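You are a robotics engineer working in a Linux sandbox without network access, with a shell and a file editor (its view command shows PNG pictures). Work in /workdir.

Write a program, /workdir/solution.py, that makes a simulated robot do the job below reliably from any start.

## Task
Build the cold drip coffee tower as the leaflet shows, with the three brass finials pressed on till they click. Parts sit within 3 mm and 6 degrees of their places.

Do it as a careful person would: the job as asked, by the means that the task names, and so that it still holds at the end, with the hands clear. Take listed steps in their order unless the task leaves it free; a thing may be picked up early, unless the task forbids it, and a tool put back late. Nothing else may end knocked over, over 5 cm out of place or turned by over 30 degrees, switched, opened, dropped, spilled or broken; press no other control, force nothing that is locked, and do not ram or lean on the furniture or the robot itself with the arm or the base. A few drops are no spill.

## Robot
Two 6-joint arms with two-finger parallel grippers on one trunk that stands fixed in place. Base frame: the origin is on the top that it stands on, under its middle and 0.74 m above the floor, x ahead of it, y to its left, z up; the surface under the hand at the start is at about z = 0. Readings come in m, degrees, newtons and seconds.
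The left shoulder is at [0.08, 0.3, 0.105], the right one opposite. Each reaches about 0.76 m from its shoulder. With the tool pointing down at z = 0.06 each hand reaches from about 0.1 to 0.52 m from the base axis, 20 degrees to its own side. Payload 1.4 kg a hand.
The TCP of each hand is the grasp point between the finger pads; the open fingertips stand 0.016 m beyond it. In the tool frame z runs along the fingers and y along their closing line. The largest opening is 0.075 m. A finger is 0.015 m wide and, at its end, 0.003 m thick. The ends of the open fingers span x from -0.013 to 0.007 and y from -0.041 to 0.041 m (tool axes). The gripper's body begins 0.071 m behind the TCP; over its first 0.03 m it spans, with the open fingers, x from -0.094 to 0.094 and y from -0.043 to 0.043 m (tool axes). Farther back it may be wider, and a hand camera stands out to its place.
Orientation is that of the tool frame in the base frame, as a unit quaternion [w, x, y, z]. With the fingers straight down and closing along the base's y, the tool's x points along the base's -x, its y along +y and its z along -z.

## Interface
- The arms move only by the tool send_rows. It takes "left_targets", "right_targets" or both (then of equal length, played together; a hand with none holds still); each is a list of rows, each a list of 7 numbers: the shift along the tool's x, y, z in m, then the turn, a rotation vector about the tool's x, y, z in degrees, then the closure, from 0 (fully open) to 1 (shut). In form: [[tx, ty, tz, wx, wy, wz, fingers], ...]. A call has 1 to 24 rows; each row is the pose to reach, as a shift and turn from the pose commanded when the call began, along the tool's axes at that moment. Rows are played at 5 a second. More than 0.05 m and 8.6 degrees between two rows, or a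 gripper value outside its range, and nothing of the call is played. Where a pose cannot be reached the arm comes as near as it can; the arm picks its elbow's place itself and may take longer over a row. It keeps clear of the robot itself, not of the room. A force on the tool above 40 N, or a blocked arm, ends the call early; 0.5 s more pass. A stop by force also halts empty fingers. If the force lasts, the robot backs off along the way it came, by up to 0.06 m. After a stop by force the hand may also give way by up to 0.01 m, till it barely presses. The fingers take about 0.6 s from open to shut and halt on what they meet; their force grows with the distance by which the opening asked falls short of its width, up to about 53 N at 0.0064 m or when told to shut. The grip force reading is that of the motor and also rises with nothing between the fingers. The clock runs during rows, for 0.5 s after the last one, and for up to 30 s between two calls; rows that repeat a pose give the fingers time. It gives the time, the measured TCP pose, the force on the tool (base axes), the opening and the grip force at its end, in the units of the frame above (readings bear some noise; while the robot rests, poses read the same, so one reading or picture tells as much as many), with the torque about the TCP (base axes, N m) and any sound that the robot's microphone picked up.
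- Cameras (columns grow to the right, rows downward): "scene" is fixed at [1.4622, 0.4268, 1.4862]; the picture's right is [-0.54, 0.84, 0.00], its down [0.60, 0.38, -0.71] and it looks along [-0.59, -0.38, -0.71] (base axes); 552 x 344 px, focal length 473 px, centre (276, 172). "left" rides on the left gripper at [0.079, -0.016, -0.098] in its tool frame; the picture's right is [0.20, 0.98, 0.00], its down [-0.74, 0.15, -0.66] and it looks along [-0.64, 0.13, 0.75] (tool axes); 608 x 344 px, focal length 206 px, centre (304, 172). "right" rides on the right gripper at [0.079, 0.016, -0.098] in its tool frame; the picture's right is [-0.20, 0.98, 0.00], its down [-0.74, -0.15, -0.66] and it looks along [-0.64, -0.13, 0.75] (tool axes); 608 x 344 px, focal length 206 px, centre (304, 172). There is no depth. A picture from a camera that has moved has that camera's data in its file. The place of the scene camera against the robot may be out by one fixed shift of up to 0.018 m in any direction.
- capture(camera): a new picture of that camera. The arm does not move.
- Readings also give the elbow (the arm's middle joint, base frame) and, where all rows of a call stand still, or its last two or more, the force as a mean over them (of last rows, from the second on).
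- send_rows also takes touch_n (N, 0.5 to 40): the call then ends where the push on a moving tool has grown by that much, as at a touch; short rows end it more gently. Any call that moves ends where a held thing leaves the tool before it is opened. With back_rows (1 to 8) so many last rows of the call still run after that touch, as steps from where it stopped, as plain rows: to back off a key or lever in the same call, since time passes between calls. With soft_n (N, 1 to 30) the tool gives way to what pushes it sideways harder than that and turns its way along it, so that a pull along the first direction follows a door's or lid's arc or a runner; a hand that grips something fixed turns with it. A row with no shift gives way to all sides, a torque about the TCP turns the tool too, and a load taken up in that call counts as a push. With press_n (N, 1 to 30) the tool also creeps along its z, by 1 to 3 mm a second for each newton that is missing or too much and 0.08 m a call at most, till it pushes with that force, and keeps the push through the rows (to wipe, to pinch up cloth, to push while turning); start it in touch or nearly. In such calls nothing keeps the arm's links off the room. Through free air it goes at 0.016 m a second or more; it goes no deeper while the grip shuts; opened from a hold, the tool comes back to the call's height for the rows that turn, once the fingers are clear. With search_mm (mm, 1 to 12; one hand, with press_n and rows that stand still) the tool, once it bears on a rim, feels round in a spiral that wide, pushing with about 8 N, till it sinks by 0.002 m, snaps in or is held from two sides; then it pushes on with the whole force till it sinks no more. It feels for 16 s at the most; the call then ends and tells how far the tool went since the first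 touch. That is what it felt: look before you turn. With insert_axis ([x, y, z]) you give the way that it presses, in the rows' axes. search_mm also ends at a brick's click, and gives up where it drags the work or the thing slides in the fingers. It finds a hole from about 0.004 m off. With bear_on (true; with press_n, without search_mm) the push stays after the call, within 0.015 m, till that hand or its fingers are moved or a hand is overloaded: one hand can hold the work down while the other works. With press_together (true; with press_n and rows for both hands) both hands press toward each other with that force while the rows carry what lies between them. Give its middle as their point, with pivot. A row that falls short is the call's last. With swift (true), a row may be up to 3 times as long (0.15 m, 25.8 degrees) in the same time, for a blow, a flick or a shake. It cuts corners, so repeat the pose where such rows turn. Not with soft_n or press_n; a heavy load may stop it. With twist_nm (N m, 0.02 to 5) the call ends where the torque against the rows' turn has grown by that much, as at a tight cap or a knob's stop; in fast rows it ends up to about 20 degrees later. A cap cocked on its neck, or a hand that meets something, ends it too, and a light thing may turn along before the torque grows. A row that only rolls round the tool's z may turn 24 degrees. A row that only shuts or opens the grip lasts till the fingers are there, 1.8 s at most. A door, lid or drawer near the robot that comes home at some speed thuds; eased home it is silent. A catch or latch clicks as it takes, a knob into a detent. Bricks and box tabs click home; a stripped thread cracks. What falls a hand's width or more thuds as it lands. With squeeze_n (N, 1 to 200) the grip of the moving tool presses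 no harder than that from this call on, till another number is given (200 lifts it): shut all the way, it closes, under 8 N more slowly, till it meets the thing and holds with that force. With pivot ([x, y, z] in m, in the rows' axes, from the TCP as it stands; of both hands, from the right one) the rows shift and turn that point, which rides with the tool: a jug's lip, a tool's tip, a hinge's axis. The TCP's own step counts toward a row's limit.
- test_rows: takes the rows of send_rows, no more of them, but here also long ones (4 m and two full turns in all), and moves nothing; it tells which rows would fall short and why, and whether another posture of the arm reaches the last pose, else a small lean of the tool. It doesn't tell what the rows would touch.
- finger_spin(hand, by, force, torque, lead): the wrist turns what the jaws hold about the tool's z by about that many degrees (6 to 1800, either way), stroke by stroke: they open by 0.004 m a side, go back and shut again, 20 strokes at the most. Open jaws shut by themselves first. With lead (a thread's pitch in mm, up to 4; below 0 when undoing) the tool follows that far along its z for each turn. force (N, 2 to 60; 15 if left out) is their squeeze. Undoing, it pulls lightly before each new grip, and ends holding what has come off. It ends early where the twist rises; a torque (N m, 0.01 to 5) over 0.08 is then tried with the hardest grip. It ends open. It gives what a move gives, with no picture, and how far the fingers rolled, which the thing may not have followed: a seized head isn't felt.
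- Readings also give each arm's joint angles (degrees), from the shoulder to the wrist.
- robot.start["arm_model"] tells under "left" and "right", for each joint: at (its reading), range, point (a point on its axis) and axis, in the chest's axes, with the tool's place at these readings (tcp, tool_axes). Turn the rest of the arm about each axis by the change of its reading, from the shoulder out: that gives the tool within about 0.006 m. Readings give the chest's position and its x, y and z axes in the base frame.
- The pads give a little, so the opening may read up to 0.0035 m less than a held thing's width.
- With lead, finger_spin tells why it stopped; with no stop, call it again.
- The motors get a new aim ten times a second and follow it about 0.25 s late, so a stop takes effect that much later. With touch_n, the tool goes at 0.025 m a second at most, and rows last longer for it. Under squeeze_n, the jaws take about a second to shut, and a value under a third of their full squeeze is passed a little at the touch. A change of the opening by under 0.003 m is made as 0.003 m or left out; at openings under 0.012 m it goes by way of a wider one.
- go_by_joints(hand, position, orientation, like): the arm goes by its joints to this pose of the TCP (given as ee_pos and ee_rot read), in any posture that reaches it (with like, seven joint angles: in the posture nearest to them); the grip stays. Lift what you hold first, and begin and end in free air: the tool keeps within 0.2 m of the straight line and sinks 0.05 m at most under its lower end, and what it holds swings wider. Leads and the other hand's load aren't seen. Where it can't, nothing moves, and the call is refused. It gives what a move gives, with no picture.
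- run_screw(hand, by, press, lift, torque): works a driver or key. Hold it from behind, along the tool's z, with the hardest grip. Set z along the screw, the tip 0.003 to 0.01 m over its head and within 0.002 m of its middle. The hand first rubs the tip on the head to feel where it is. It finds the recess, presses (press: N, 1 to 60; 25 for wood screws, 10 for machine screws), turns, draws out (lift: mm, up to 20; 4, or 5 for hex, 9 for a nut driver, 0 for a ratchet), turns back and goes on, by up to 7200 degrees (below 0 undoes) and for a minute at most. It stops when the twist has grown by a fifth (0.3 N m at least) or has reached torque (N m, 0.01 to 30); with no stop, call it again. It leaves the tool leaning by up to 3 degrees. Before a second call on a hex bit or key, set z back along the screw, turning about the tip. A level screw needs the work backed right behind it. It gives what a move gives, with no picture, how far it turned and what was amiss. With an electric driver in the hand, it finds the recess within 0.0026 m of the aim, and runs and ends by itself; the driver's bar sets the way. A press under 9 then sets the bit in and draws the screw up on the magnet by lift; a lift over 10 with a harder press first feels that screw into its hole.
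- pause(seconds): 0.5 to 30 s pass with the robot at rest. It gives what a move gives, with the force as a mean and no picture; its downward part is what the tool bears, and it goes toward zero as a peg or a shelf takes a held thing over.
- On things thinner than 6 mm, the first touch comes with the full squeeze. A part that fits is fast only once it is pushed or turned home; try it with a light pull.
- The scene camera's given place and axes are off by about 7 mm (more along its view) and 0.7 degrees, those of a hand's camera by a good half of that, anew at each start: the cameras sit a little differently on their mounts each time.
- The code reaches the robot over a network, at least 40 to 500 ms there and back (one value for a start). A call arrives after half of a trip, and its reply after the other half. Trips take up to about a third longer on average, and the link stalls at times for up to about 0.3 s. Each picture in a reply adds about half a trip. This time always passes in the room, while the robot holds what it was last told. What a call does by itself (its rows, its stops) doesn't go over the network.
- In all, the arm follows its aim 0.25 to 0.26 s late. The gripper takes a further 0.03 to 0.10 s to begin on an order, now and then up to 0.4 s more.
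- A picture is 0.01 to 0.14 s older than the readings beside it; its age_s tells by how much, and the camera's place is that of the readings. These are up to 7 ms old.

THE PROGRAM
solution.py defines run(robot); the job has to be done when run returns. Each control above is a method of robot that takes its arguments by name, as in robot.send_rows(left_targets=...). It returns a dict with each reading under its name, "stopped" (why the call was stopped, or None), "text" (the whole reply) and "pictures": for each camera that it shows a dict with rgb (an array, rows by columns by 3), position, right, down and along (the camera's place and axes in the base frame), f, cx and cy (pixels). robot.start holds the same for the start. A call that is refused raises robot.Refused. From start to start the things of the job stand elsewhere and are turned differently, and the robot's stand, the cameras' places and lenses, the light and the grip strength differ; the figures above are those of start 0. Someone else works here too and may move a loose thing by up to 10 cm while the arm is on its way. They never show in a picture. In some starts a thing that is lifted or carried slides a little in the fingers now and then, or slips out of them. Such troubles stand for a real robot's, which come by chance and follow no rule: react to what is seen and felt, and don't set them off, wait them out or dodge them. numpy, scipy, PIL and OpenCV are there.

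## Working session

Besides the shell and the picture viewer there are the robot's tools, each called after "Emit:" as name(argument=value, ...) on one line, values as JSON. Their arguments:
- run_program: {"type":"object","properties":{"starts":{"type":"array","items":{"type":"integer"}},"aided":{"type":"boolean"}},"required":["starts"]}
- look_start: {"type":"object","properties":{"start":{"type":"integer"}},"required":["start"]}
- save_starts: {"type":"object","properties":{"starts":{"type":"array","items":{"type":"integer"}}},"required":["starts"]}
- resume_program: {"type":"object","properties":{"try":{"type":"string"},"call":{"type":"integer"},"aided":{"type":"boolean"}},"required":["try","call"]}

Start 0 reads:
time_s: 0.0
left_ee_pos: [0.3968, 0.2969, 0.1072]
left_ee_rot: [-0.011, 0.0, 1.0, -0.002]
left_ft_force: [1.0, 0.2, 0.4]
left_ft_torque: [0.0, -0.01, 0.04]
left_opening: 0.075
left_grip_force: 0.1
left_joint angles: [0.4, 25.6, 0.0, 77.4, 78.3, 89.8, 0.4]
left_elbow: [0.1941, 0.2991, 0.343]
right_ee_pos: [0.3986, -0.2965, 0.1191]
right_ee_rot: [-0.014, -0.001, 1.0, 0.003]
right_ft_force: [-0.8, 0.1, 0.5]
right_ft_torque: [-0.01, -0.01, 0.01]
right_opening: 0.075
right_grip_force: 0.1
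right_joint angles: [0.4, 26.5, 0.0, 73.6, 81.6, 89.7, 0.3]
right_elbow: [0.198, -0.299, 0.341]
chest position: [0.0, -0.0002, 0.105]
chest axes: [[1.0, 0.0, 0.0], [0.0, 1.0, 0.0], [0.0, 0.0, 1.0]]
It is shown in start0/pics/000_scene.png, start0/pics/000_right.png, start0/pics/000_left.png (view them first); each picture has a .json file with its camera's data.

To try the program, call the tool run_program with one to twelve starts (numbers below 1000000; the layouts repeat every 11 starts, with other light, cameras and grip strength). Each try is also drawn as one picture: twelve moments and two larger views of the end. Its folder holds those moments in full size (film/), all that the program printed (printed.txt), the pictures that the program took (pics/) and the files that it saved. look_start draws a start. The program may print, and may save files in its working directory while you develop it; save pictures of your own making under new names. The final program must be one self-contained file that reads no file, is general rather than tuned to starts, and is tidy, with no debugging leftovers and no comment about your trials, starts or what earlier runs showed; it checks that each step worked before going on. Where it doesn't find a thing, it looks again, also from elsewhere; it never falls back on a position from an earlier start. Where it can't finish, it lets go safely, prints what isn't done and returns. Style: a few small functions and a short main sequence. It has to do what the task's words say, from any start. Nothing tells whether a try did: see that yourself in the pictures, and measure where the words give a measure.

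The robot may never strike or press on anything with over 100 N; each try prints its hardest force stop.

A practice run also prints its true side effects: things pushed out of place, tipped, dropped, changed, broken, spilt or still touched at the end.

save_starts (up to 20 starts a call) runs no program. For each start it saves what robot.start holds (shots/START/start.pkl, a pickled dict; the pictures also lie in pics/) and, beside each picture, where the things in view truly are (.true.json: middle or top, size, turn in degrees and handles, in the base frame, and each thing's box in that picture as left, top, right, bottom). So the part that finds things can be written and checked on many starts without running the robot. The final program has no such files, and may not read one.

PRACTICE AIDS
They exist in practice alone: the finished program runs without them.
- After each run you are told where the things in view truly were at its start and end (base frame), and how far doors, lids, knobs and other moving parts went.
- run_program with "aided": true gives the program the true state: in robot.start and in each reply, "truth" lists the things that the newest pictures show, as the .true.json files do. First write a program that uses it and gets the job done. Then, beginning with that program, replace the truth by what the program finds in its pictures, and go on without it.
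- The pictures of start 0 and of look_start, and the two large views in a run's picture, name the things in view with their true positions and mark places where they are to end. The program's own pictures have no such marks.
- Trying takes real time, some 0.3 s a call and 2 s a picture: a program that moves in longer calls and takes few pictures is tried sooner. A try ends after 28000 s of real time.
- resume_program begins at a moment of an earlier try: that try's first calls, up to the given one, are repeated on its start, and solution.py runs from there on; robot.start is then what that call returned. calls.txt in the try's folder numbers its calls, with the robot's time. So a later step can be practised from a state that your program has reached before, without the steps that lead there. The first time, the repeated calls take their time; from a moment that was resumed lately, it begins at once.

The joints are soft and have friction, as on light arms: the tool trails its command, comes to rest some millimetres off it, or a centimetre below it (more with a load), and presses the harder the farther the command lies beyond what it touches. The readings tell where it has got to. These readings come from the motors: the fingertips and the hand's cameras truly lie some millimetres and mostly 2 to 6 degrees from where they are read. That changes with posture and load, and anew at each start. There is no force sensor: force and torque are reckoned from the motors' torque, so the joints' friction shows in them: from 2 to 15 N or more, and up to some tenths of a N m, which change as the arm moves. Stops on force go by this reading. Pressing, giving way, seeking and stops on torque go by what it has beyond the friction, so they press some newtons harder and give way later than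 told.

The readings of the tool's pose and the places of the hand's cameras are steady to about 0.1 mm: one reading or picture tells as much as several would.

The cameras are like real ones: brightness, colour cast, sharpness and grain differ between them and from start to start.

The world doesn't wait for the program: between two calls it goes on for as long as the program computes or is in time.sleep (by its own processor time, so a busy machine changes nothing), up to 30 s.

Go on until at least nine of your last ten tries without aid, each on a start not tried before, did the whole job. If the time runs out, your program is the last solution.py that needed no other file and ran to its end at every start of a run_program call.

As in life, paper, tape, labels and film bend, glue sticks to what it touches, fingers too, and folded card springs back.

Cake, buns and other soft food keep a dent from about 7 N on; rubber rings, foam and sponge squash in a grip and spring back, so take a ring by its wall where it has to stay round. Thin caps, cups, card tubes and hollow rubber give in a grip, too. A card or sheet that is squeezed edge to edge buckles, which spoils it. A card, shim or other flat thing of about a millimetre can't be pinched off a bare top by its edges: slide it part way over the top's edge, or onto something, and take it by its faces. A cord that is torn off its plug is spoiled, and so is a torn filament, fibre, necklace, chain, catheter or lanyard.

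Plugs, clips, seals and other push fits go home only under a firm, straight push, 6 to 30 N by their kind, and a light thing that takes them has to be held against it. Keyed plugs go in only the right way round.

```bash
cd /workdir; ls -laR . | head -50; cat start0/pics/*.json; nproc; free -g; python3 -c "import cv2, scipy, numpy; print(cv2.__version__, scipy.__version__, numpy.__version__)"
```

```text
.:
total 16
drwxr-xr-x  4 agent agent 4096 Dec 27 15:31 .
drwxr-xr-x 22 root  root  4096 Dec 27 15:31 ..
drwxr-xr-x  2 agent agent 4096 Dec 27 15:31 pics
drwxr-xr-x  3 agent agent 4096 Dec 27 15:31 start0

./pics:
total 8
drwxr-xr-x 2 agent agent 4096 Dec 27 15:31 .
drwxr-xr-x 4 agent agent 4096 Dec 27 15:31 ..

./start0:
total 12
drwxr-xr-x 3 agent agent 4096 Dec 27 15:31 .
drwxr-xr-x 4 agent agent 4096 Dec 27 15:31 ..
drwxr-xr-x 2 agent agent 4096 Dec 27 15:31 pics

./start0/pics:
total 888
drwxr-xr-x 2 agent agent   4096 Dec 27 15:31 .
drwxr-xr-x 3 agent agent   4096 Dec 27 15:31 ..
-rw-r--r-- 1 agent agent    199 Jan  1  1970 000_left.json
-rw-r--r-- 1 agent agent 264602 Jan  1  1970 000_left.png
-rw-r--r-- 1 agent agent    200 Jan  1  1970 000_right.json
-rw-r--r-- 1 agent agent 317215 Jan  1  1970 000_right.png
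-rw-r--r-- 1 agent agent    197 Jan  1  1970 000_scene.json
-rw-r--r-- 1 agent agent 302306 Jan  1  1970 000_scene.png
{"position": [0.3198, 0.2817, 0.2065], "right": [-0.2033, 0.9791, -0.0005], "down": [0.7532, 0.1568, 0.6388], "along": [0.6255, 0.1295, -0.7694], "f": 206.2, "cx": 304.0, "cy": 172.0, "age_s": 0.028}{"position": [0.3234, -0.2817, 0.2193], "right": [0.2015, 0.9795, -0.0032], "down": [0.7575, -0.1538, 0.6345], "along": [0.621, -0.1303, -0.7729], "f": 206.2, "cx": 304.0, "cy": 172.0, "age_s": 0.024}{"position": [1.4622, 0.4268, 1.4862], "right": [-0.5371, 0.8435, 0.0], "down": [0.5981, 0.3808, -0.7052], "along": [-0.5949, -0.3787, -0.709], "f": 472.6, "cx": 276.0, "cy": 172.0, "age_s": 0.045}2
               total        used        free      shared  buff/cache   available
Mem:               3           0           3           0           0           3
Swap:              0           0           0
4.12.0 1.16.1 2.3.5
```

View /workdir/start0/pics/000_scene.png

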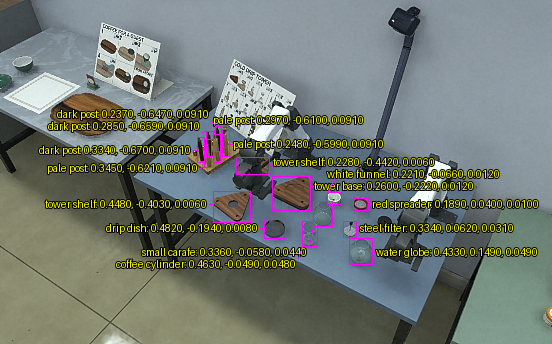

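View /workdir/start0/pics/000_left.png

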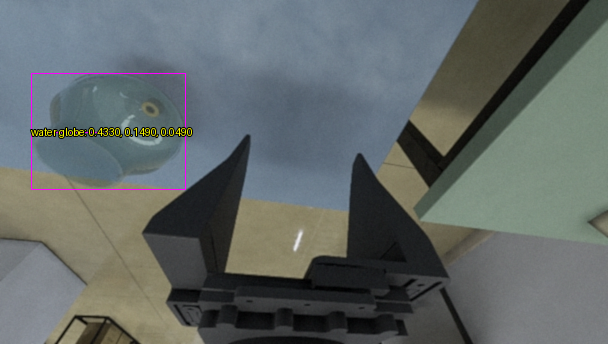

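View /workdir/start0/pics/000_right.png

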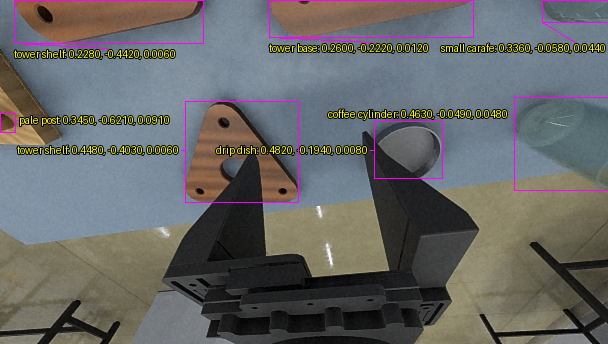

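Emit:
save_starts(starts=[0,1,2,3,4,5,6,7,8,9,10])

```text
shots/0: start.pkl, pics/000_scene.true.json, pics/000_right.true.json, pics/000_left.true.json
shots/1: start.pkl, pics/000_scene.true.json, pics/000_right.true.json, pics/000_left.true.json
shots/2: start.pkl, pics/000_scene.true.json, pics/000_right.true.json, pics/000_left.true.json
shots/3: start.pkl, pics/000_scene.true.json, pics/000_right.true.json, pics/000_left.true.json
shots/4: start.pkl, pics/000_scene.true.json, pics/000_right.true.json, pics/000_left.true.json
shots/5: start.pkl, pics/000_scene.true.json, pics/000_right.true.json, pics/000_left.true.json
shots/6: start.pkl, pics/000_scene.true.json, pics/000_right.true.json, pics/000_left.true.json
shots/7: start.pkl, pics/000_scene.true.json, pics/000_right.true.json, pics/000_left.true.json
shots/8: start.pkl, pics/000_scene.true.json, pics/000_right.true.json, pics/000_left.true.json
shots/9: start.pkl, pics/000_scene.true.json, pics/000_right.true.json, pics/000_left.true.json
shots/10: start.pkl, pics/000_scene.true.json, pics/000_right.true.json, pics/000_left.true.json
```

```bash
cd /workdir; ls -R shots/0; cat shots/0/pics/000_scene.true.json; echo; python3 -c "
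import pickle
d=pickle.load(open('shots/0/start.pkl','rb'))
for k,v in d.items():
    if k=='pictures':
        for c,p in v.items(): print(c,{a:(b.shape if hasattr(b,'shape') else b) for a,b in p.items()})
    else: print(k,repr(v))
"
```

```text
shots/0:
pics
start.pkl

shots/0/pics:
000_left.json
000_left.png
000_left.true.json
000_right.json
000_right.png
000_right.true.json
000_scene.json
000_scene.png
000_scene.true.json
{"time_s": 0.0, "things": [{"name": "tower base", "centre": [0.26, -0.222, 0.012], "size": [0.173, 0.157, 0.024], "yaw": 88.0, "tilt": 0, "foot_top_z": [0.0, 0.024], "box": [272, 176, 310, 210]}, {"name": "drip dish", "centre": [0.482, -0.194, 0.008], "size": [0.081, 0.081, 0.016], "yaw": 124.0, "tilt": 0, "foot_top_z": [0.0, 0.016], "box": [264, 219, 285, 238]}, {"name": "small carafe", "centre": [0.336, -0.058, 0.044], "size": [0.07, 0.07, 0.088], "yaw": 60.0, "tilt": 0, "foot_top_z": [0.0, 0.088], "box": [313, 201, 332, 226]}, {"name": "white funnel", "centre": [0.221, -0.066, 0.012], "size": [0.052, 0.052, 0.024], "yaw": 111.0, "tilt": 0, "foot_top_z": [0.0, 0.024], "box": [327, 192, 341, 204]}, {"name": "pale post", "centre": [0.345, -0.621, 0.091], "size": [0.018, 0.018, 0.165], "yaw": 77.0, "tilt": 0, "foot_top_z": [0.008, 0.173], "box": [204, 139, 211, 167]}, {"name": "dark post", "centre": [0.334, -0.67, 0.091], "size": [0.018, 0.018, 0.137], "yaw": 77.0, "tilt": 0, "foot_top_z": [0.022, 0.159], "box": [197, 137, 204, 162]}, {"name": "pale post", "centre": [0.297, -0.61, 0.091], "size": [0.018, 0.018, 0.165], "yaw": 77.0, "tilt": 0, "foot_top_z": [0.008, 0.173], "box": [213, 134, 220, 162]}, {"name": "dark post", "centre": [0.285, -0.659, 0.091], "size": [0.018, 0.018, 0.137], "yaw": 77.0, "tilt": 0, "foot_top_z": [0.022, 0.159], "box": [206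, 131, 213, 156]}, {"name": "pale post", "centre": [0.248, -0.599, 0.091], "size": [0.018, 0.018, 0.165], "yaw": 77.0, "tilt": 0, "foot_top_z": [0.008, 0.173], "box": [222, 129, 229, 156]}, {"name": "dark post", "centre": [0.237, -0.647, 0.091], "size": [0.018, 0.018, 0.137], "yaw": 77.0, "tilt": 0, "foot_top_z": [0.022, 0.159], "box": [215, 126, 221, 151]}, {"name": "tower shelf", "centre": [0.448, -0.403, 0.006], "size": [0.16, 0.144, 0.012], "yaw": 79.0, "tilt": 0, "foot_top_z": [0.0, 0.012], "box": [213, 191, 250, 222]}, {"name": "tower shelf", "centre": [0.228, -0.442, 0.006], "size": [0.16, 0.144, 0.012], "yaw": 87.0, "tilt": 0, "foot_top_z": [0.0, 0.012], "box": [236, 157, 269, 174]}, {"name": "coffee cylinder", "centre": [0.463, -0.049, 0.048], "size": [0.056, 0.056, 0.095], "yaw": 75.0, "tilt": 0, "foot_top_z": [0.0, 0.095], "box": [302, 221, 317, 246]}, {"name": "steel filter", "centre": [0.334, 0.062, 0.031], "size": [0.049, 0.049, 0.062], "yaw": 105.0, "tilt": 0, "foot_top_z": [0.0, 0.062], "box": [343, 221, 356, 237]}, {"name": "red spreader", "centre": [0.189, 0.04, 0.01], "size": [0.056, 0.056, 0.019], "yaw": 107.0, "tilt": 0, "foot_top_z": [0.0, 0.019], "box": [353, 198, 368, 210]}, {"name": "water globe", "centre": [0.433, 0.149, 0.049], "size": [0.083, 0.083, 0.098], "yaw": 73.0, "tilt": 0, "foot_top_z": [0.0, 0.098], "box": [349, 238, 372, 264]}]}
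stopped None
text 'time_s: 0.0\nleft_ee_pos: [0.3968, 0.2969, 0.1072]\nleft_ee_rot: [-0.011, 0.0, 1.0, -0.002]\nleft_ft_force: [1.0, 0.2, 0.4]\nleft_ft_torque: [0.0, -0.01, 0.04]\nleft_opening: 0.075\nleft_grip_force: 0.1\nleft_joint angles: [0.4, 25.6, 0.0, 77.4, 78.3, 89.8, 0.4]\nleft_elbow: [0.1941, 0.2991, 0.343]\nright_ee_pos: [0.3986, -0.2965, 0.1191]\nright_ee_rot: [-0.014, -0.001, 1.0, 0.003]\nright_ft_force: [-0.8, 0.1, 0.5]\nright_ft_torque: [-0.01, -0.01, 0.01]\nright_opening: 0.075\nright_grip_force: 0.1\nright_joint angles: [0.4, 26.5, 0.0, 73.6, 81.6, 89.7, 0.3]\nright_elbow: [0.198, -0.299, 0.341]\nchest position: [0.0, -0.0002, 0.105]\nchest axes: [[1.0, 0.0, 0.0], [0.0, 1.0, 0.0], [0.0, 0.0, 1.0]]'
time_s 0.0
left_ee_pos [0.3968, 0.2969, 0.1072]
left_ee_rot [-0.011, 0.0, 1.0, -0.002]
left_ft_force [1.0, 0.2, 0.4]
left_ft_torque [0.0, -0.01, 0.04]
left_opening 0.075
left_grip_force 0.1
left_joint angles [0.4, 25.6, 0.0, 77.4, 78.3, 89.8, 0.4]
left_elbow [0.1941, 0.2991, 0.343]
right_ee_pos [0.3986, -0.2965, 0.1191]
right_ee_rot [-0.014, -0.001, 1.0, 0.003]
right_ft_force [-0.8, 0.1, 0.5]
right_ft_torque [-0.01, -0.01, 0.01]
right_opening 0.075
right_grip_force 0.1
right_joint angles [0.4, 26.5, 0.0, 73.6, 81.6, 89.7, 0.3]
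right_elbow [0.198, -0.299, 0.341]
chest position [0.0, -0.0002, 0.105]
chest axes [[1.0, 0.0, 0.0], [0.0, 1.0, 0.0], [0.0, 0.0, 1.0]]
scene {'position': (3,), 'right': (3,), 'down': (3,), 'along': (3,), 'f': 472.6, 'cx': 276.0, 'cy': 172.0, 'age_s': 0.045, 'rgb': (344, 552, 3)}
right {'position': (3,), 'right': (3,), 'down': (3,), 'along': (3,), 'f': 206.2, 'cx': 304.0, 'cy': 172.0, 'age_s': 0.024, 'rgb': (344, 608, 3)}
left {'position': (3,), 'right': (3,), 'down': (3,), 'along': (3,), 'f': 206.2, 'cx': 304.0, 'cy': 172.0, 'age_s': 0.028, 'rgb': (344, 608, 3)}
arm_model {'left': {'at': [0.38, 25.61, 0.0, 77.4, 78.26, 89.79, 0.38], 'range': [[-148.0, 173.0], [-88.0, 118.0], [0.0, 0.0], [2.0, 175.0], [-88.0, 88.0], [2.0, 178.0], [-118.0, 118.0]], 'point': [[0.06, 0.3, -0.0409], [0.08, 0.2998, 0.0], [0.08, 0.2998, 0.0], [0.1941, 0.2991, 0.2381], [0.4463, 0.2974, 0.2414], [0.4842, 0.2972, 0.1666], [0.4439, 0.2973, 0.1321]], 'axis': [[0.0, 0.0, -1.0], [0.0066, 1.0, 0.0], [0.0, 0.0, 0.0], [0.0066, 1.0, 0.0], [0.0066, 1.0, 0.0], [0.9997, -0.0066, -0.0222], [0.0222, 0.0035, 0.9997]], 'slides': [False, False, False, False, False, False, False], 'tcp': [0.397, 0.2969, 0.0022], 'tool_axes': [[-0.9998, 0.0, 0.0222], [-0.0001, 1.0, -0.0035], [-0.0222, -0.0035, -0.9997]]}, 'right': {'at': [0.4, 26.47, 0.0, 73.56, 81.6, 89.73, 0.33], 'range': [[-148.0, 173.0], [-88.0, 118.0], [0.0, 0.0], [2.0, 175.0], [-88.0, 88.0], [2.0, 178.0], [-118.0, 118.0]], 'point': [[0.06, -0.3, -0.0409], [0.08, -0.2998, 0.0], [0.08, -0.2998, 0.0], [0.1977, -0.299, 0.2364], [0.4494, -0.2973, 0.2528], [0.4867, -0.297, 0.1777], [0.4462, -0.2971, 0.1435]], 'axis': [[0.0, 0.0, 1.0], [-0.007, 1.0, 0.0], [0.0, 0.0, 0.0], [-0.007, 1.0, 0.0], [-0.007, 1.0, 0.0], [-0.9996, -0.007, 0.0286], [-0.0286, 0.0045, -0.9996]],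 'slides': [False, False, False, False, False, False, False], 'tcp': [0.3985, -0.2966, 0.0138], 'tool_axes': [[-0.9996, -0.0012, 0.0286], [-0.001, 1.0, 0.0045], [-0.0286, 0.0045, -0.9996]]}}
```

```bash
cd /workdir; mkdir -p v; python3 -c "
import cv2, numpy as np
ims=[cv2.imread(f'shots/{i}/pics/000_scene.png') for i in range(11)]
print([i.shape for i in ims])
cv2.imwrite('v/a.png', cv2.resize(ims[0][40:300,130:480],None,fx=4,fy=4,interpolation=cv2.INTER_CUBIC))
ims=[cv2.resize(i,(552,344)) for i in ims]+[ims[0]*0]
cv2.imwrite('v/b.png', np.vstack([np.hstack(ims[r*3:r*3+3]) for r in range(4)]))
"
```

```text
[(344, 552, 3), (344, 552, 3), (344, 552, 3), (344, 552, 3), (344, 552, 3), (344, 552, 3), (344, 552, 3), (344, 552, 3), (344, 552, 3), (344, 552, 3), (344, 552, 3)]
```

View /workdir/v/a.png

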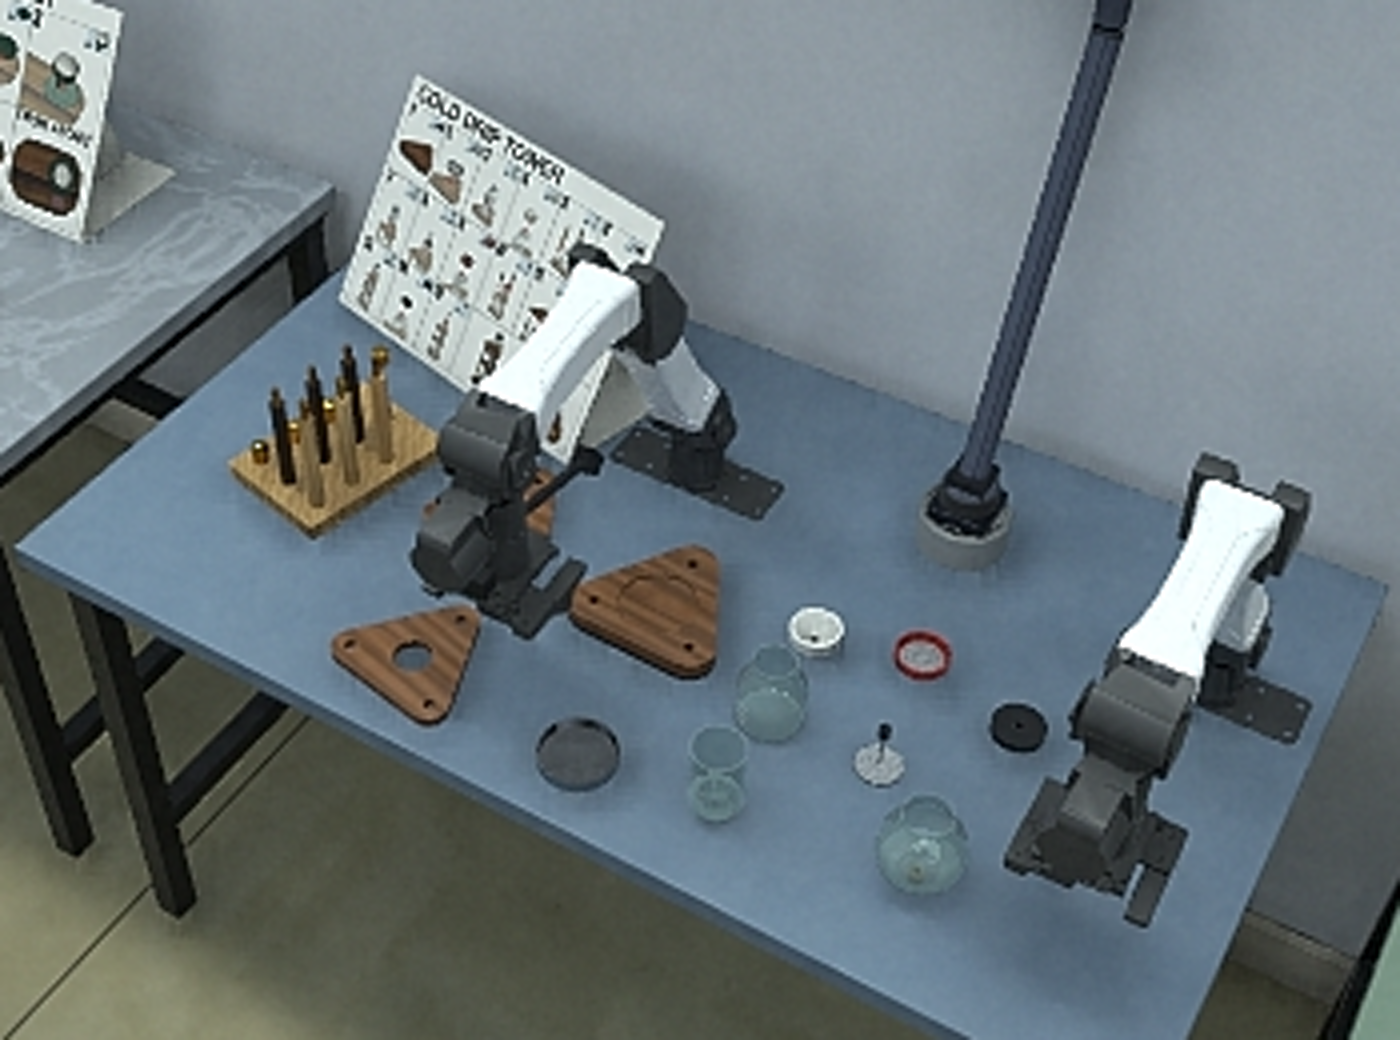

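View /workdir/v/b.png

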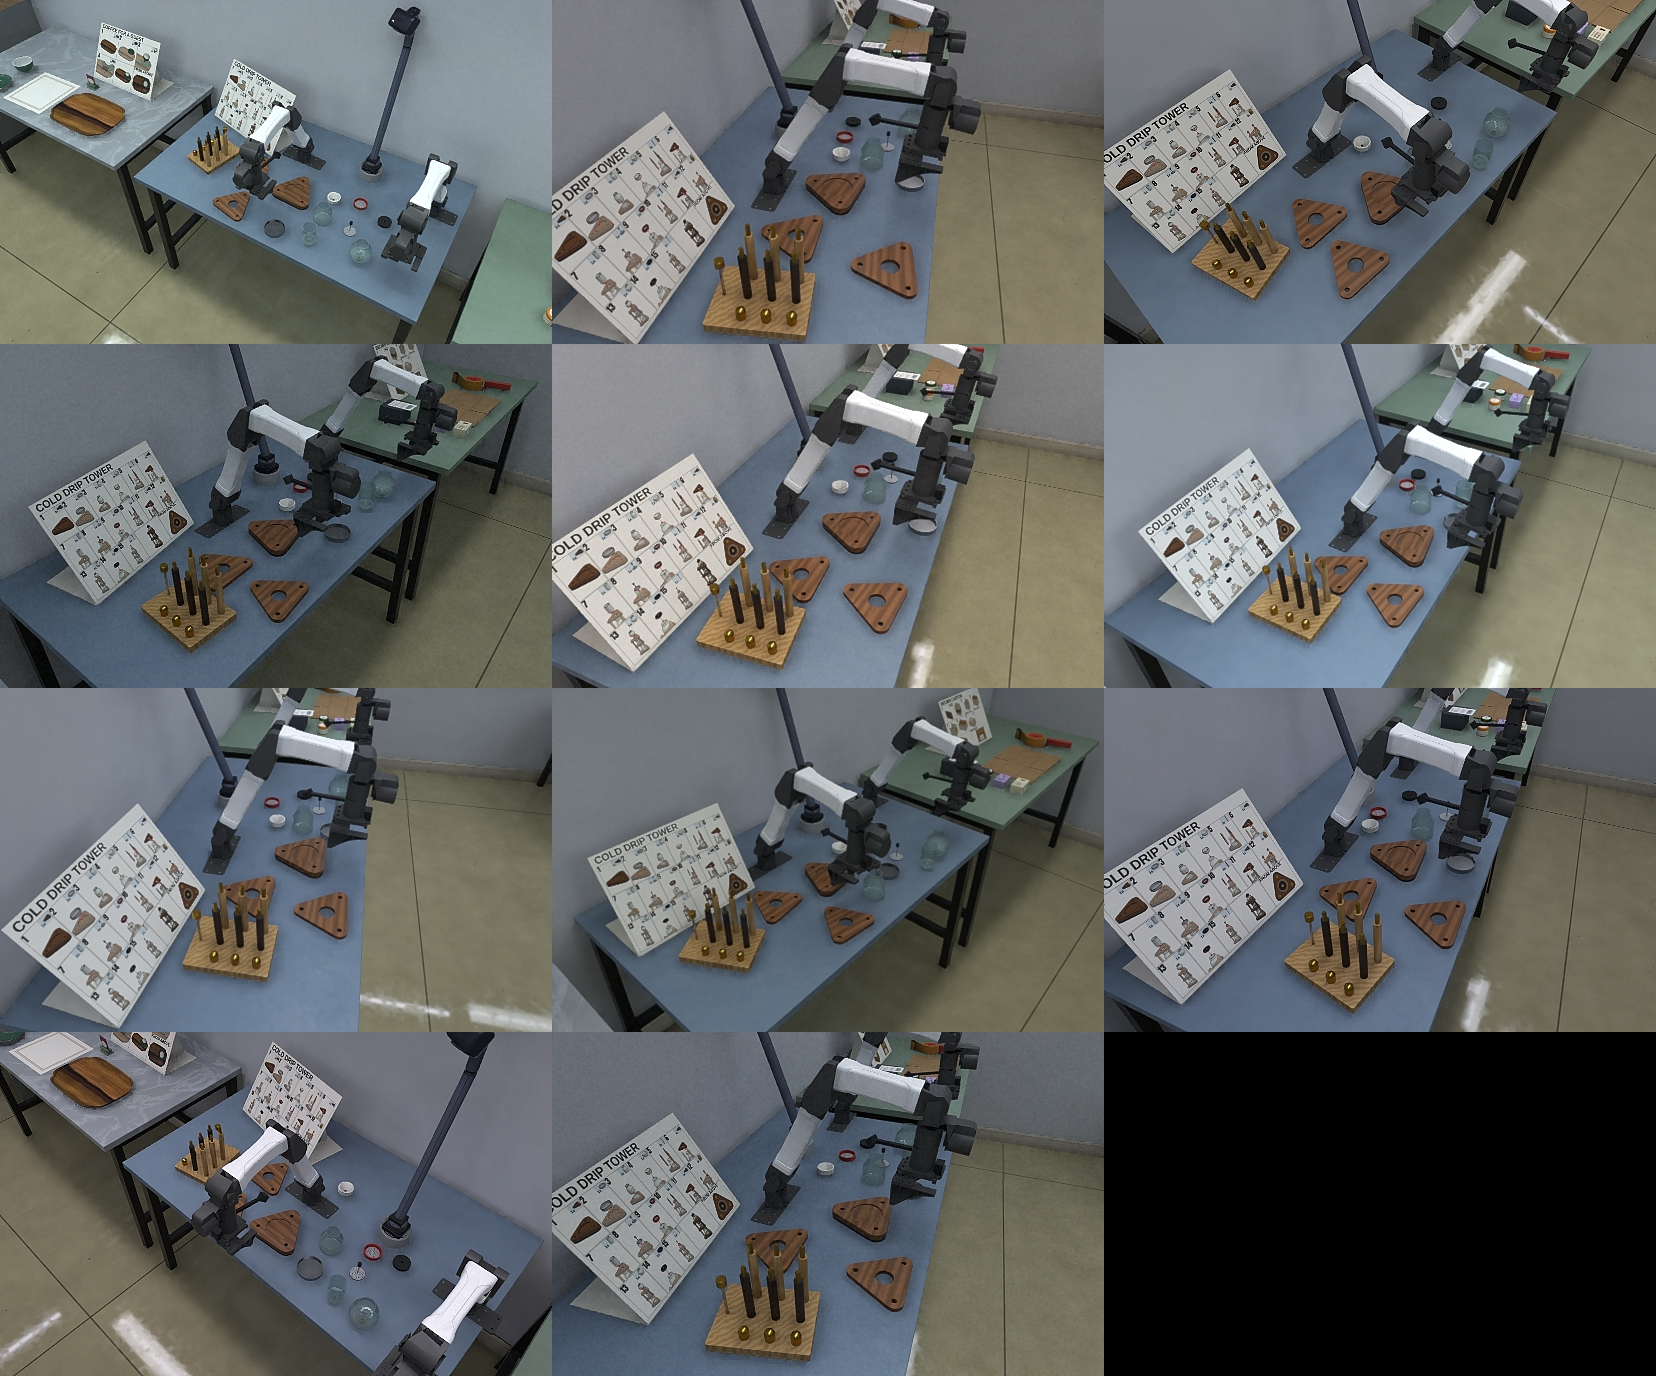

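```bash
cd /workdir; python3 -c "
import json,collections,pickle
T=collections.defaultdict(list)
for i in range(11):
    seen={}
    for c in ['scene','left','right']:
        d=json.load(open(f'shots/{i}/pics/000_{c}.true.json'))
        for t in d['things']:
            seen[(t['name'],tuple(t['centre'] if 'centre' in t else t['top']))]=t
    for k,t in seen.items(): T[t['name']].append((i,t))
for n,l in T.items():
    print(n, l[0][1]['size'], l[0][1]['foot_top_z'], [k for k in l[0][1] if k not in ('name','centre','size','yaw','tilt','foot_top_z','box')])
    print('   ', '; '.join(f\"{i}:{t['centre'][0]:.3f},{t['centre'][1]:.3f},{t['yaw']:.0f}\" for i,t in l))
for i in range(11):
    d=pickle.load(open(f'shots/{i}/start.pkl','rb'))
    print(i,d['left_ee_pos'],d['right_ee_pos'],d['pictures']['scene']['position'],d['pictures']['scene']['f'],d['pictures']['right']['f'],d['pictures']['left']['f'])
"
```

```text
tower base [0.173, 0.157, 0.024] [0.0, 0.024] []
    0:0.260,-0.222,88; 1:0.219,-0.272,81; 2:0.298,-0.283,87; 3:0.240,-0.267,101; 4:0.253,-0.288,87; 5:0.231,-0.280,100; 6:0.305,-0.274,92; 7:0.260,-0.216,96; 8:0.245,-0.266,95; 9:0.232,-0.283,93; 10:0.307,-0.285,95
drip dish [0.081, 0.081, 0.016] [0.0, 0.016] []
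    0:0.482,-0.194,124; 1:0.428,-0.171,99; 2:0.414,-0.106,89; 3:0.398,-0.137,84; 4:0.451,-0.189,92; 5:0.335,-0.112,84; 6:0.394,-0.122,94; 7:0.404,-0.051,74; 8:0.429,-0.214,107; 9:0.286,-0.115,79; 10:0.412,-0.109,98
small carafe [0.07, 0.07, 0.088] [0.0, 0.088] []
    0:0.336,-0.058,60; 1:0.303,-0.104,74; 2:0.306,-0.130,101; 4:0.277,-0.106,70; 5:0.196,-0.090,98; 6:0.291,-0.117,73; 7:0.438,-0.177,86; 8:0.274,-0.114,106; 9:0.176,-0.121,112; 10:0.292,-0.085,90
white funnel [0.052, 0.052, 0.024] [0.0, 0.024] []
    0:0.221,-0.066,111; 1:0.204,-0.096,115; 2:0.128,-0.193,62; 3:0.183,-0.113,79; 4:0.159,-0.109,74; 6:0.199,-0.107,81; 7:0.190,-0.057,87; 8:0.111,-0.158,81; 9:-0.048,-0.234,69; 10:0.135,-0.096,68
pale post [0.018, 0.018, 0.165] [0.008, 0.173] []
    0:0.345,-0.621,77; 0:0.297,-0.610,77; 0:0.248,-0.599,77; 1:0.241,-0.617,99; 1:0.191,-0.625,99; 1:0.142,-0.633,99; 2:0.226,-0.615,105; 2:0.177,-0.628,105; 2:0.129,-0.641,105; 3:0.359,-0.615,86; 3:0.310,-0.611,86; 3:0.260,-0.607,86; 4:0.243,-0.641,96; 4:0.193,-0.646,96; 4:0.144,-0.651,96; 5:0.164,-0.597,92; 5:0.114,-0.599,92; 5:0.064,-0.600,92; 6:0.268,-0.600,92; 6:0.218,-0.602,92; 6:0.168,-0.604,92; 7:0.305,-0.578,120; 7:0.262,-0.603,120; 7:0.219,-0.628,120; 8:0.354,-0.635,78; 8:0.305,-0.625,78; 8:0.257,-0.614,78; 9:0.249,-0.635,100; 9:0.200,-0.643,100; 9:0.150,-0.652,100; 10:0.280,-0.614,104; 10:0.231,-0.626,104; 10:0.182,-0.638,104
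dark post [0.018, 0.018, 0.137] [0.022, 0.159] []
    0:0.334,-0.670,77; 0:0.285,-0.659,77; 0:0.237,-0.647,77; 1:0.249,-0.667,99; 1:0.199,-0.675,99; 1:0.150,-0.683,99; 2:0.239,-0.663,105; 2:0.190,-0.676,105; 2:0.142,-0.689,105; 3:0.356,-0.664,86; 3:0.306,-0.661,86; 3:0.256,-0.657,86; 4:0.248,-0.691,96; 4:0.198,-0.696,96; 4:0.148,-0.701,96; 5:0.166,-0.647,92; 5:0.116,-0.649,92; 5:0.066,-0.650,92; 6:0.270,-0.650,92; 6:0.220,-0.652,92; 6:0.170,-0.654,92; 7:0.330,-0.621,120; 7:0.287,-0.646,120; 7:0.244,-0.671,120; 8:0.344,-0.684,78; 8:0.295,-0.673,78; 8:0.246,-0.663,78; 9:0.257,-0.684,100; 9:0.208,-0.693,100; 9:0.159,-0.701,100; 10:0.291,-0.663,104; 10:0.243,-0.674,104; 10:0.194,-0.686,104
tower shelf [0.16, 0.144, 0.012] [0.0, 0.012] []
    0:0.448,-0.403,79; 0:0.228,-0.442,87; 1:0.403,-0.516,101; 1:0.165,-0.475,93; 2:0.386,-0.496,87; 2:0.208,-0.475,90; 3:0.411,-0.471,96; 3:0.217,-0.481,90; 4:0.397,-0.514,84; 4:0.190,-0.507,91; 5:0.299,-0.496,87; 5:0.108,-0.475,90; 6:0.396,-0.493,93; 6:0.184,-0.465,90; 7:0.447,-0.346,83; 7:0.226,-0.430,97; 8:0.420,-0.451,91; 8:0.182,-0.468,99; 9:0.284,-0.476,93; 9:0.074,-0.477,86; 10:0.404,-0.485,91; 10:0.130,-0.473,89
coffee cylinder [0.056, 0.056, 0.095] [0.0, 0.095] []
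    0:0.463,-0.049,75; 1:0.436,0.003,103; 2:0.445,-0.005,103; 3:0.391,0.050,94; 4:0.443,-0.058,75; 5:0.314,-0.013,93; 6:0.416,-0.024,101; 7:0.488,0.070,94; 8:0.435,-0.042,94; 9:0.313,0.005,85; 10:0.388,-0.008,86
steel filter [0.049, 0.049, 0.062] [0.0, 0.062] []
    0:0.334,0.062,105; 1:0.335,0.007,76; 2:0.318,-0.013,68; 4:0.297,0.019,65; 5:0.210,0.017,78; 6:0.333,0.008,97; 7:0.371,0.051,117; 8:0.319,0.009,86; 9:0.198,0.001,101; 10:0.295,0.020,100
red spreader [0.056, 0.056, 0.019] [0.0, 0.019] []
    0:0.189,0.040,107; 1:0.189,0.018,89; 3:0.146,0.017,101; 4:0.191,0.018,71; 5:0.100,-0.004,118; 6:0.155,0.013,110; 8:0.102,-0.073,100; 9:0.106,-0.008,100; 10:0.173,0.016,86
water globe [0.083, 0.083, 0.098] [0.0, 0.098] []
    0:0.433,0.149,73; 1:0.397,0.110,104; 2:0.405,0.136,75; 3:0.400,0.150,82; 4:0.408,0.143,69; 5:0.325,0.098,62; 6:0.395,0.108,114; 7:0.470,0.159,88; 8:0.373,0.141,112; 9:0.316,0.106,82; 10:0.351,0.139,90
globe lid [0.054, 0.054, 0.017] [0.0, 0.017] []
    2:0.191,0.121,116; 3:0.144,0.107,63; 5:0.105,0.079,90; 7:0.211,0.167,93
drip needle [0.02, 0.02, 0.122] [0.004, 0.126] []
    3:0.208,-0.655,86
0 [0.3968, 0.2969, 0.1072] [0.3986, -0.2965, 0.1191] [1.4622 0.4268 1.4862] 472.6 206.2 206.2
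1 [0.3959, 0.2972, 0.1057] [0.4014, -0.2961, 0.1327] [ 0.4457 -1.1654  0.7168] 410.2 206.2 206.2
2 [0.3986, 0.297, 0.1137] [0.3973, -0.297, 0.1218] [ 0.7394 -0.781   0.9738] 408.0 206.2 206.2
3 [0.3975, 0.2969, 0.1098] [0.3988, -0.2967, 0.1255] [ 0.9951 -1.1758  0.8832] 472.6 206.2 206.2
4 [0.3977, 0.2973, 0.1032] [0.3986, -0.2969, 0.1194] [ 0.547  -1.1543  0.7914] 416.6 206.2 206.2
5 [0.3964, 0.2973, 0.1126] [0.3983, -0.2968, 0.1196] [ 0.7117 -1.2471  0.9897] 472.6 206.2 206.2
6 [0.3973, 0.2968, 0.1131] [0.3981, -0.2968, 0.1202] [ 0.4175 -1.1761  0.7738] 381.5 206.2 206.2
7 [0.3985, 0.2966, 0.1129] [0.3978, -0.2972, 0.1208] [ 1.1172 -1.179   0.9763] 472.6 206.2 206.2
8 [0.397, 0.2973, 0.1128] [0.398, -0.2967, 0.1198] [ 0.5841 -1.1462  0.7892] 412.4 206.2 206.2
9 [0.3986, 0.2966, 0.1122] [0.3979, -0.2968, 0.121] [0.9406 0.3491 1.2615] 472.6 206.2 206.2
10 [0.3982, 0.2969, 0.1182] [0.398, -0.2975, 0.1206] [ 0.4971 -1.0924  0.6701] 381.4 206.2 206.2
```

Emit:
look_start(start=4)

```text
time_s: 0.0
left_ee_pos: [0.3977, 0.2973, 0.1032]
left_ee_rot: [-0.01, 0.0, 1.0, -0.002]
left_ft_force: [0.2, -0.3, -0.6]
left_ft_torque: [0.0, -0.01, 0.01]
left_opening: 0.075
left_grip_force: 0.1
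left_joint angles: [0.3, 25.7, 0.0, 78.2, 77.3, 89.8, 0.3]
left_elbow: [0.1939, 0.2991, 0.3429]
right_ee_pos: [0.3986, -0.2969, 0.1194]
right_ee_rot: [-0.013, 0.0, 1.0, 0.002]
right_ft_force: [0.3, 1.5, 0.1]
right_ft_torque: [0.0, 0.01, -0.02]
right_opening: 0.075
right_grip_force: 0.0
right_joint angles: [0.4, 26.4, 0.0, 73.5, 81.6, 89.7, 0.3]
right_elbow: [0.1971, -0.2991, 0.3421]
chest position: [-0.0, -0.0001, 0.105]
chest axes: [[1.0, 0.0, 0.0], [0.0, 1.0, 0.0], [0.0, 0.0, 1.0]]
pictures: runs/002_start4/pics/000_scene.png, runs/002_start4/pics/000_right.png, runs/002_start4/pics/000_left.png
```

```bash
cd /workdir; python3 -c "
import cv2, numpy as np
a=cv2.imread('shots/4/pics/000_scene.png')
b=cv2.imread('shots/10/pics/000_scene.png')
cv2.imwrite('v/a.png', cv2.resize(a[90:344,0:400],None,fx=4,fy=4,interpolation=cv2.INTER_CUBIC))
cv2.imwrite('v/b.png', cv2.resize(b[70:344,0:400],None,fx=4,fy=4,interpolation=cv2.INTER_CUBIC))
"
```

```text
(no output)
```

View /workdir/v/a.png

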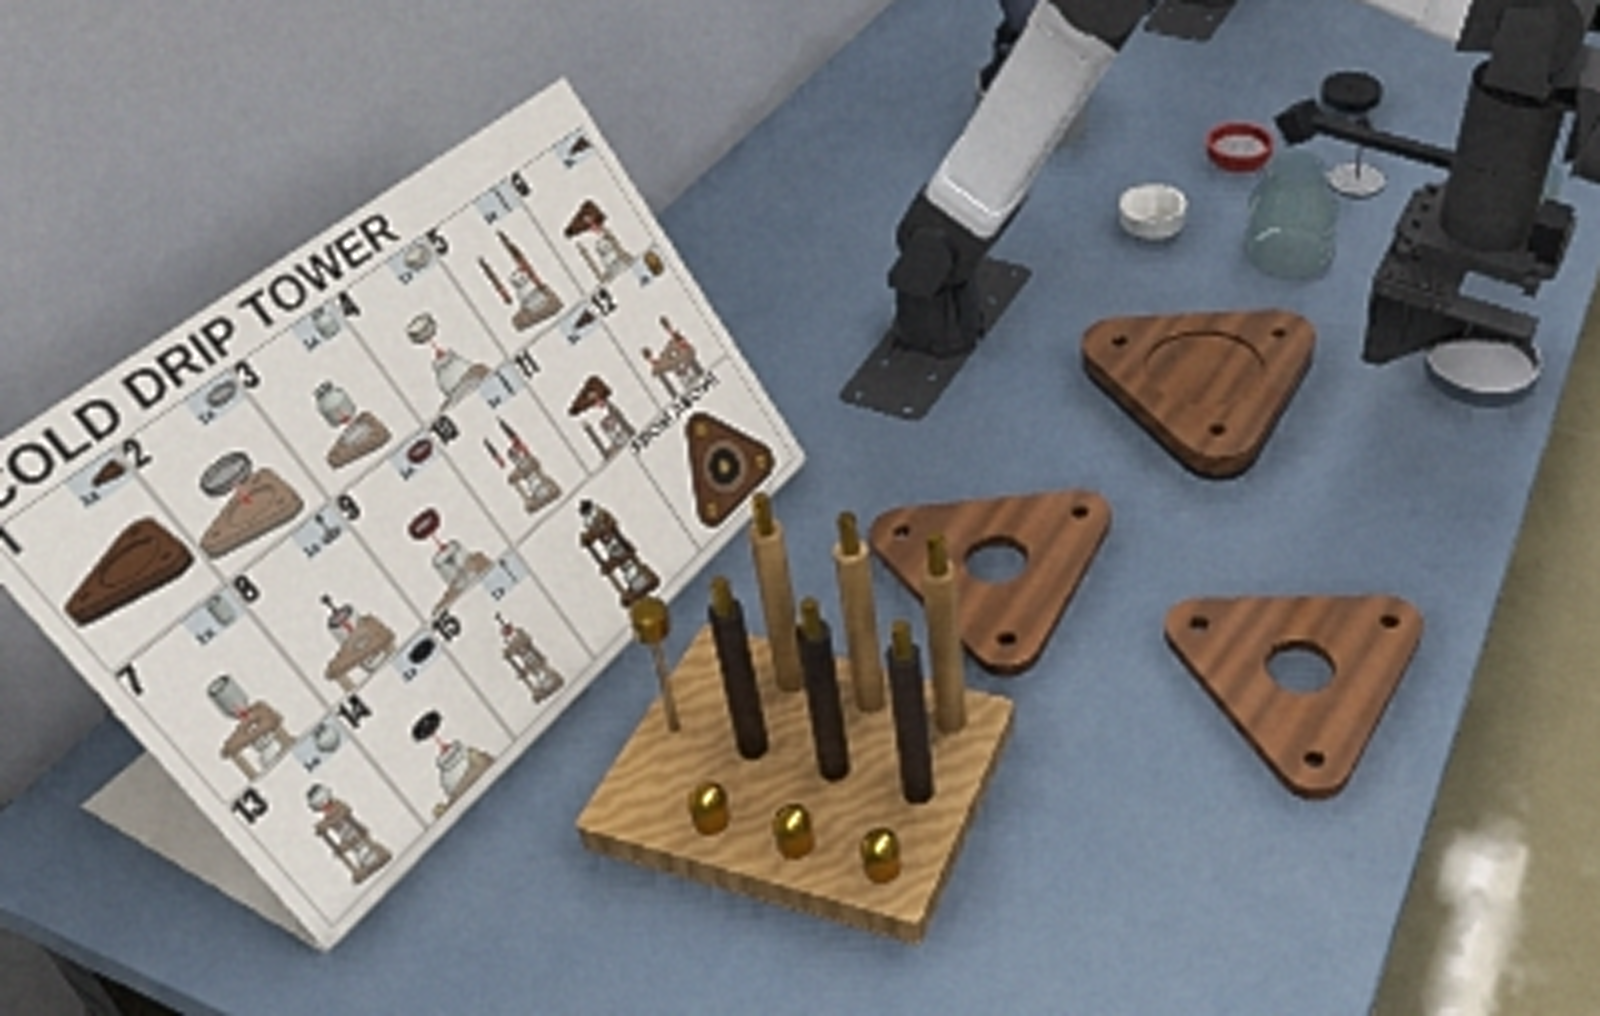

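View /workdir/runs/002_start4/pics/000_scene.png

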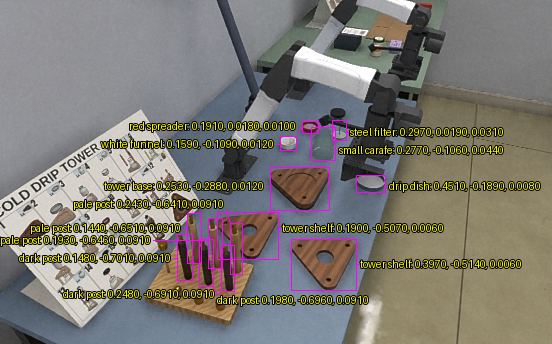

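```bash
mkdir -p /workdir/dev; cd /workdir; cat > dev/kin.py <<'EOF'
import numpy as np, pickle, json
from scipy.spatial.transform import Rotation as Rot
def load(i): return pickle.load(open(f'/workdir/shots/{i}/start.pkl','rb'))
def ray(p,u,v):
    d=np.array(p['along'])+(u-p['cx'])/p['f']*np.array(p['right'])+(v-p['cy'])/p['f']*np.array(p['down'])
    return d/np.linalg.norm(d)
def hit(p,u,v,z):
    d=ray(p,u,v); o=np.array(p['position']); return o+d*(z-o[2])/d[2]
EOF
python3 -c "
import sys; sys.path.insert(0,'dev')
from kin import *
np.set_printoptions(precision=4,suppress=True)
d=load(4); p=d['pictures']['scene']
A=hit(p,328/4,90+950/4,0);B=hit(p,803/4,90+458/4,0);print(A,B,np.linalg.norm(A-B), hit(p,82/4,90+805/4,0))
for z in (0.15,0.2,0.22,0.25): print(hit(p,563/4,90+78/4,z))
print('rack top',[hit(p,u/4,90+v/4,0.022) for u,v in [(578,825),(920,922),(1013,700),(705,630)]])
print('fin',[hit(p,u/4,90+v/4,0.035) for u,v in [(709,808),(793,830),(881,855)]])
m=d['arm_model']['right']
for k in m: print(k,m[k])
for i in range(11):
    d=load(i); m=d['arm_model']['right']; print(np.array(m['tcp'])+[0,0,0.105]-d['right_ee_pos'])
"

```

```text
[-0.0021 -0.8627  0.    ] [ 0.0402 -0.445   0.    ] 0.41985588188976203 [-0.193  -0.8432 -0.    ]
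[-0.2441 -0.2774  0.15  ]
[-0.1824 -0.3458  0.2   ]
[-0.1577 -0.3731  0.22  ]
[-0.1207 -0.4141  0.25  ]
rack top [array([ 0.0862, -0.7626,  0.022 ]), array([ 0.2834, -0.7464,  0.022 ]), array([ 0.2694, -0.599 ,  0.022 ]), array([ 0.0752, -0.6193,  0.022 ])]
fin [array([ 0.1527, -0.7345,  0.035 ]), array([ 0.2013, -0.7298,  0.035 ]), array([ 0.2516, -0.7261,  0.035 ])]
at [0.38, 26.38, 0.0, 73.52, 81.61, 89.75, 0.33]
range [[-148.0, 173.0], [-88.0, 118.0], [0.0, 0.0], [2.0, 175.0], [-88.0, 88.0], [2.0, 178.0], [-118.0, 118.0]]
point [[0.06, -0.3, -0.0409], [0.08, -0.2998, 0.0], [0.08, -0.2998, 0.0], [0.1973, -0.2991, 0.2365], [0.449, -0.2974, 0.2535], [0.4865, -0.2972, 0.1785], [0.4461, -0.2973, 0.1442]]
axis [[0.0, 0.0, 1.0], [-0.0066, 1.0, 0.0], [0.0, 0.0, 0.0], [-0.0066, 1.0, 0.0], [-0.0066, 1.0, 0.0], [-0.9996, -0.0066, 0.0264], [-0.0265, 0.0042, -0.9996]]
slides [False, False, False, False, False, False, False]
tcp [0.3986, -0.2968, 0.0144]
tool_axes [[-0.9997, -0.0008, 0.0265], [-0.0007, 1.0, 0.0042], [-0.0265, 0.0042, -0.9996]]
[-0.0001 -0.0001 -0.0003]
[ 0.0001  0.0001 -0.    ]
[ 0.0001  0.     -0.    ]
[ 0.     -0.0001  0.0001]
[ 0.      0.0001 -0.    ]
[ 0.0001  0.0001 -0.0001]
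[ 0.     -0.0002 -0.0001]
[ 0.  0. -0.]
[ 0.0002 -0.0001 -0.    ]
[-0.0001  0.0001  0.0001]
[0.0001 0.0002 0.0001]
```

```bash
cd /workdir; cat >> dev/kin.py <<'EOF'
JI=[0,1,3,4,5,6]
def zero_model(m):
    """axes/points at all-zero readings"""
    at=np.radians(np.array(m['at'])[JI]); P=np.array(m['point'])[JI]+[0,0,0.105]; A=np.array(m['axis'])[JI]
    A=A/np.linalg.norm(A,axis=1)[:,None]
    p=np.array(m['tcp'])+[0,0,0.105]; R=np.array(m['tool_axes']).T
    for j in range(6):
        r=Rot.from_rotvec(-at[j]*A[j]).as_matrix()
        for k in range(j+1,6):
            P[k]=r@(P[k]-P[j])+P[j]; A[k]=r@A[k]
        p=r@(p-P[j])+P[j]; R=r@R
    return P,A,p,R
EOF
python3 -c "
import sys; sys.path.insert(0,'dev')
from kin import *
np.set_printoptions(precision=4,suppress=True)
for i in (0,4):
  for h in ('right','left'):
    d=load(i)
    for x in zero_model(d['arm_model'][h]): print(x)
    print(Rot.from_quat(d[h+'_ee_rot'],scalar_first=True).as_matrix())
"

```

```text
[[ 0.06   -0.3     0.0641]
 [ 0.08   -0.2999  0.105 ]
 [ 0.08   -0.3     0.3691]
 [ 0.02   -0.3     0.6141]
 [-0.0194 -0.3     0.6881]
 [ 0.0201 -0.2646  0.6881]]
[[ 0.      0.      1.    ]
 [-0.      1.      0.    ]
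 [-0.      1.     -0.    ]
 [-0.      1.     -0.    ]
 [ 1.      0.     -0.0002]
 [-0.      1.      0.    ]]
[ 0.0641 -0.1336  0.6881]
[[ 1.     -0.0003 -0.    ]
 [ 0.      0.      1.    ]
 [-0.0002 -1.      0.    ]]
[[-0.9996 -0.0019 -0.028 ]
 [-0.0021  1.      0.006 ]
 [ 0.028   0.006  -0.9996]]
[[ 0.06    0.3     0.0641]
 [ 0.08    0.2999  0.105 ]
 [ 0.08    0.3     0.369 ]
 [ 0.02    0.2999  0.614 ]
 [-0.0196  0.3     0.688 ]
 [ 0.02    0.2646  0.6879]]
[[ 0.  0. -1.]
 [-0.  1.  0.]
 [-0.  1. -0.]
 [-0.  1.  0.]
 [-1. -0.  0.]
 [-0.  1. -0.]]
[0.064  0.1337 0.688 ]
[[ 1.  0.  0.]
 [ 0.  0. -1.]
 [-0.  1.  0.]]
[[-0.9998 -0.     -0.022 ]
 [ 0.      1.     -0.004 ]
 [ 0.022  -0.004  -0.9998]]
[[ 0.06   -0.3     0.0641]
 [ 0.08   -0.2999  0.105 ]
 [ 0.08   -0.3     0.369 ]
 [ 0.02   -0.3     0.614 ]
 [-0.0195 -0.3     0.688 ]
 [ 0.02   -0.2647  0.688 ]]
[[ 0.      0.      1.    ]
 [ 0.      1.      0.    ]
 [ 0.      1.     -0.    ]
 [ 0.      1.     -0.    ]
 [ 1.     -0.     -0.    ]
 [ 0.0001  1.     -0.    ]]
[ 0.0641 -0.1336  0.688 ]
[[ 1.0001 -0.0001  0.0001]
 [-0.0001  0.      1.    ]
 [-0.0001 -1.     -0.    ]]
[[-0.9997  0.0001 -0.026 ]
 [-0.0001  1.      0.004 ]
 [ 0.026   0.004  -0.9997]]
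[[ 0.06    0.3     0.0641]
 [ 0.08    0.3     0.105 ]
 [ 0.08    0.3     0.369 ]
 [ 0.02    0.3     0.614 ]
 [-0.0194  0.3     0.6879]
 [ 0.0201  0.2646  0.6879]]
[[ 0.      0.     -1.    ]
 [-0.0001  1.      0.    ]
 [-0.0001  1.      0.    ]
 [-0.0001  1.     -0.    ]
 [-1.     -0.0001  0.0001]
 [-0.      1.      0.0001]]
[0.0641 0.1337 0.6879]
[[ 1.      0.0002  0.    ]
 [ 0.     -0.0001 -1.    ]
 [-0.0002  1.     -0.0001]]
[[-0.9998 -0.     -0.02  ]
 [ 0.      1.     -0.004 ]
 [ 0.02   -0.004  -0.9998]]
```

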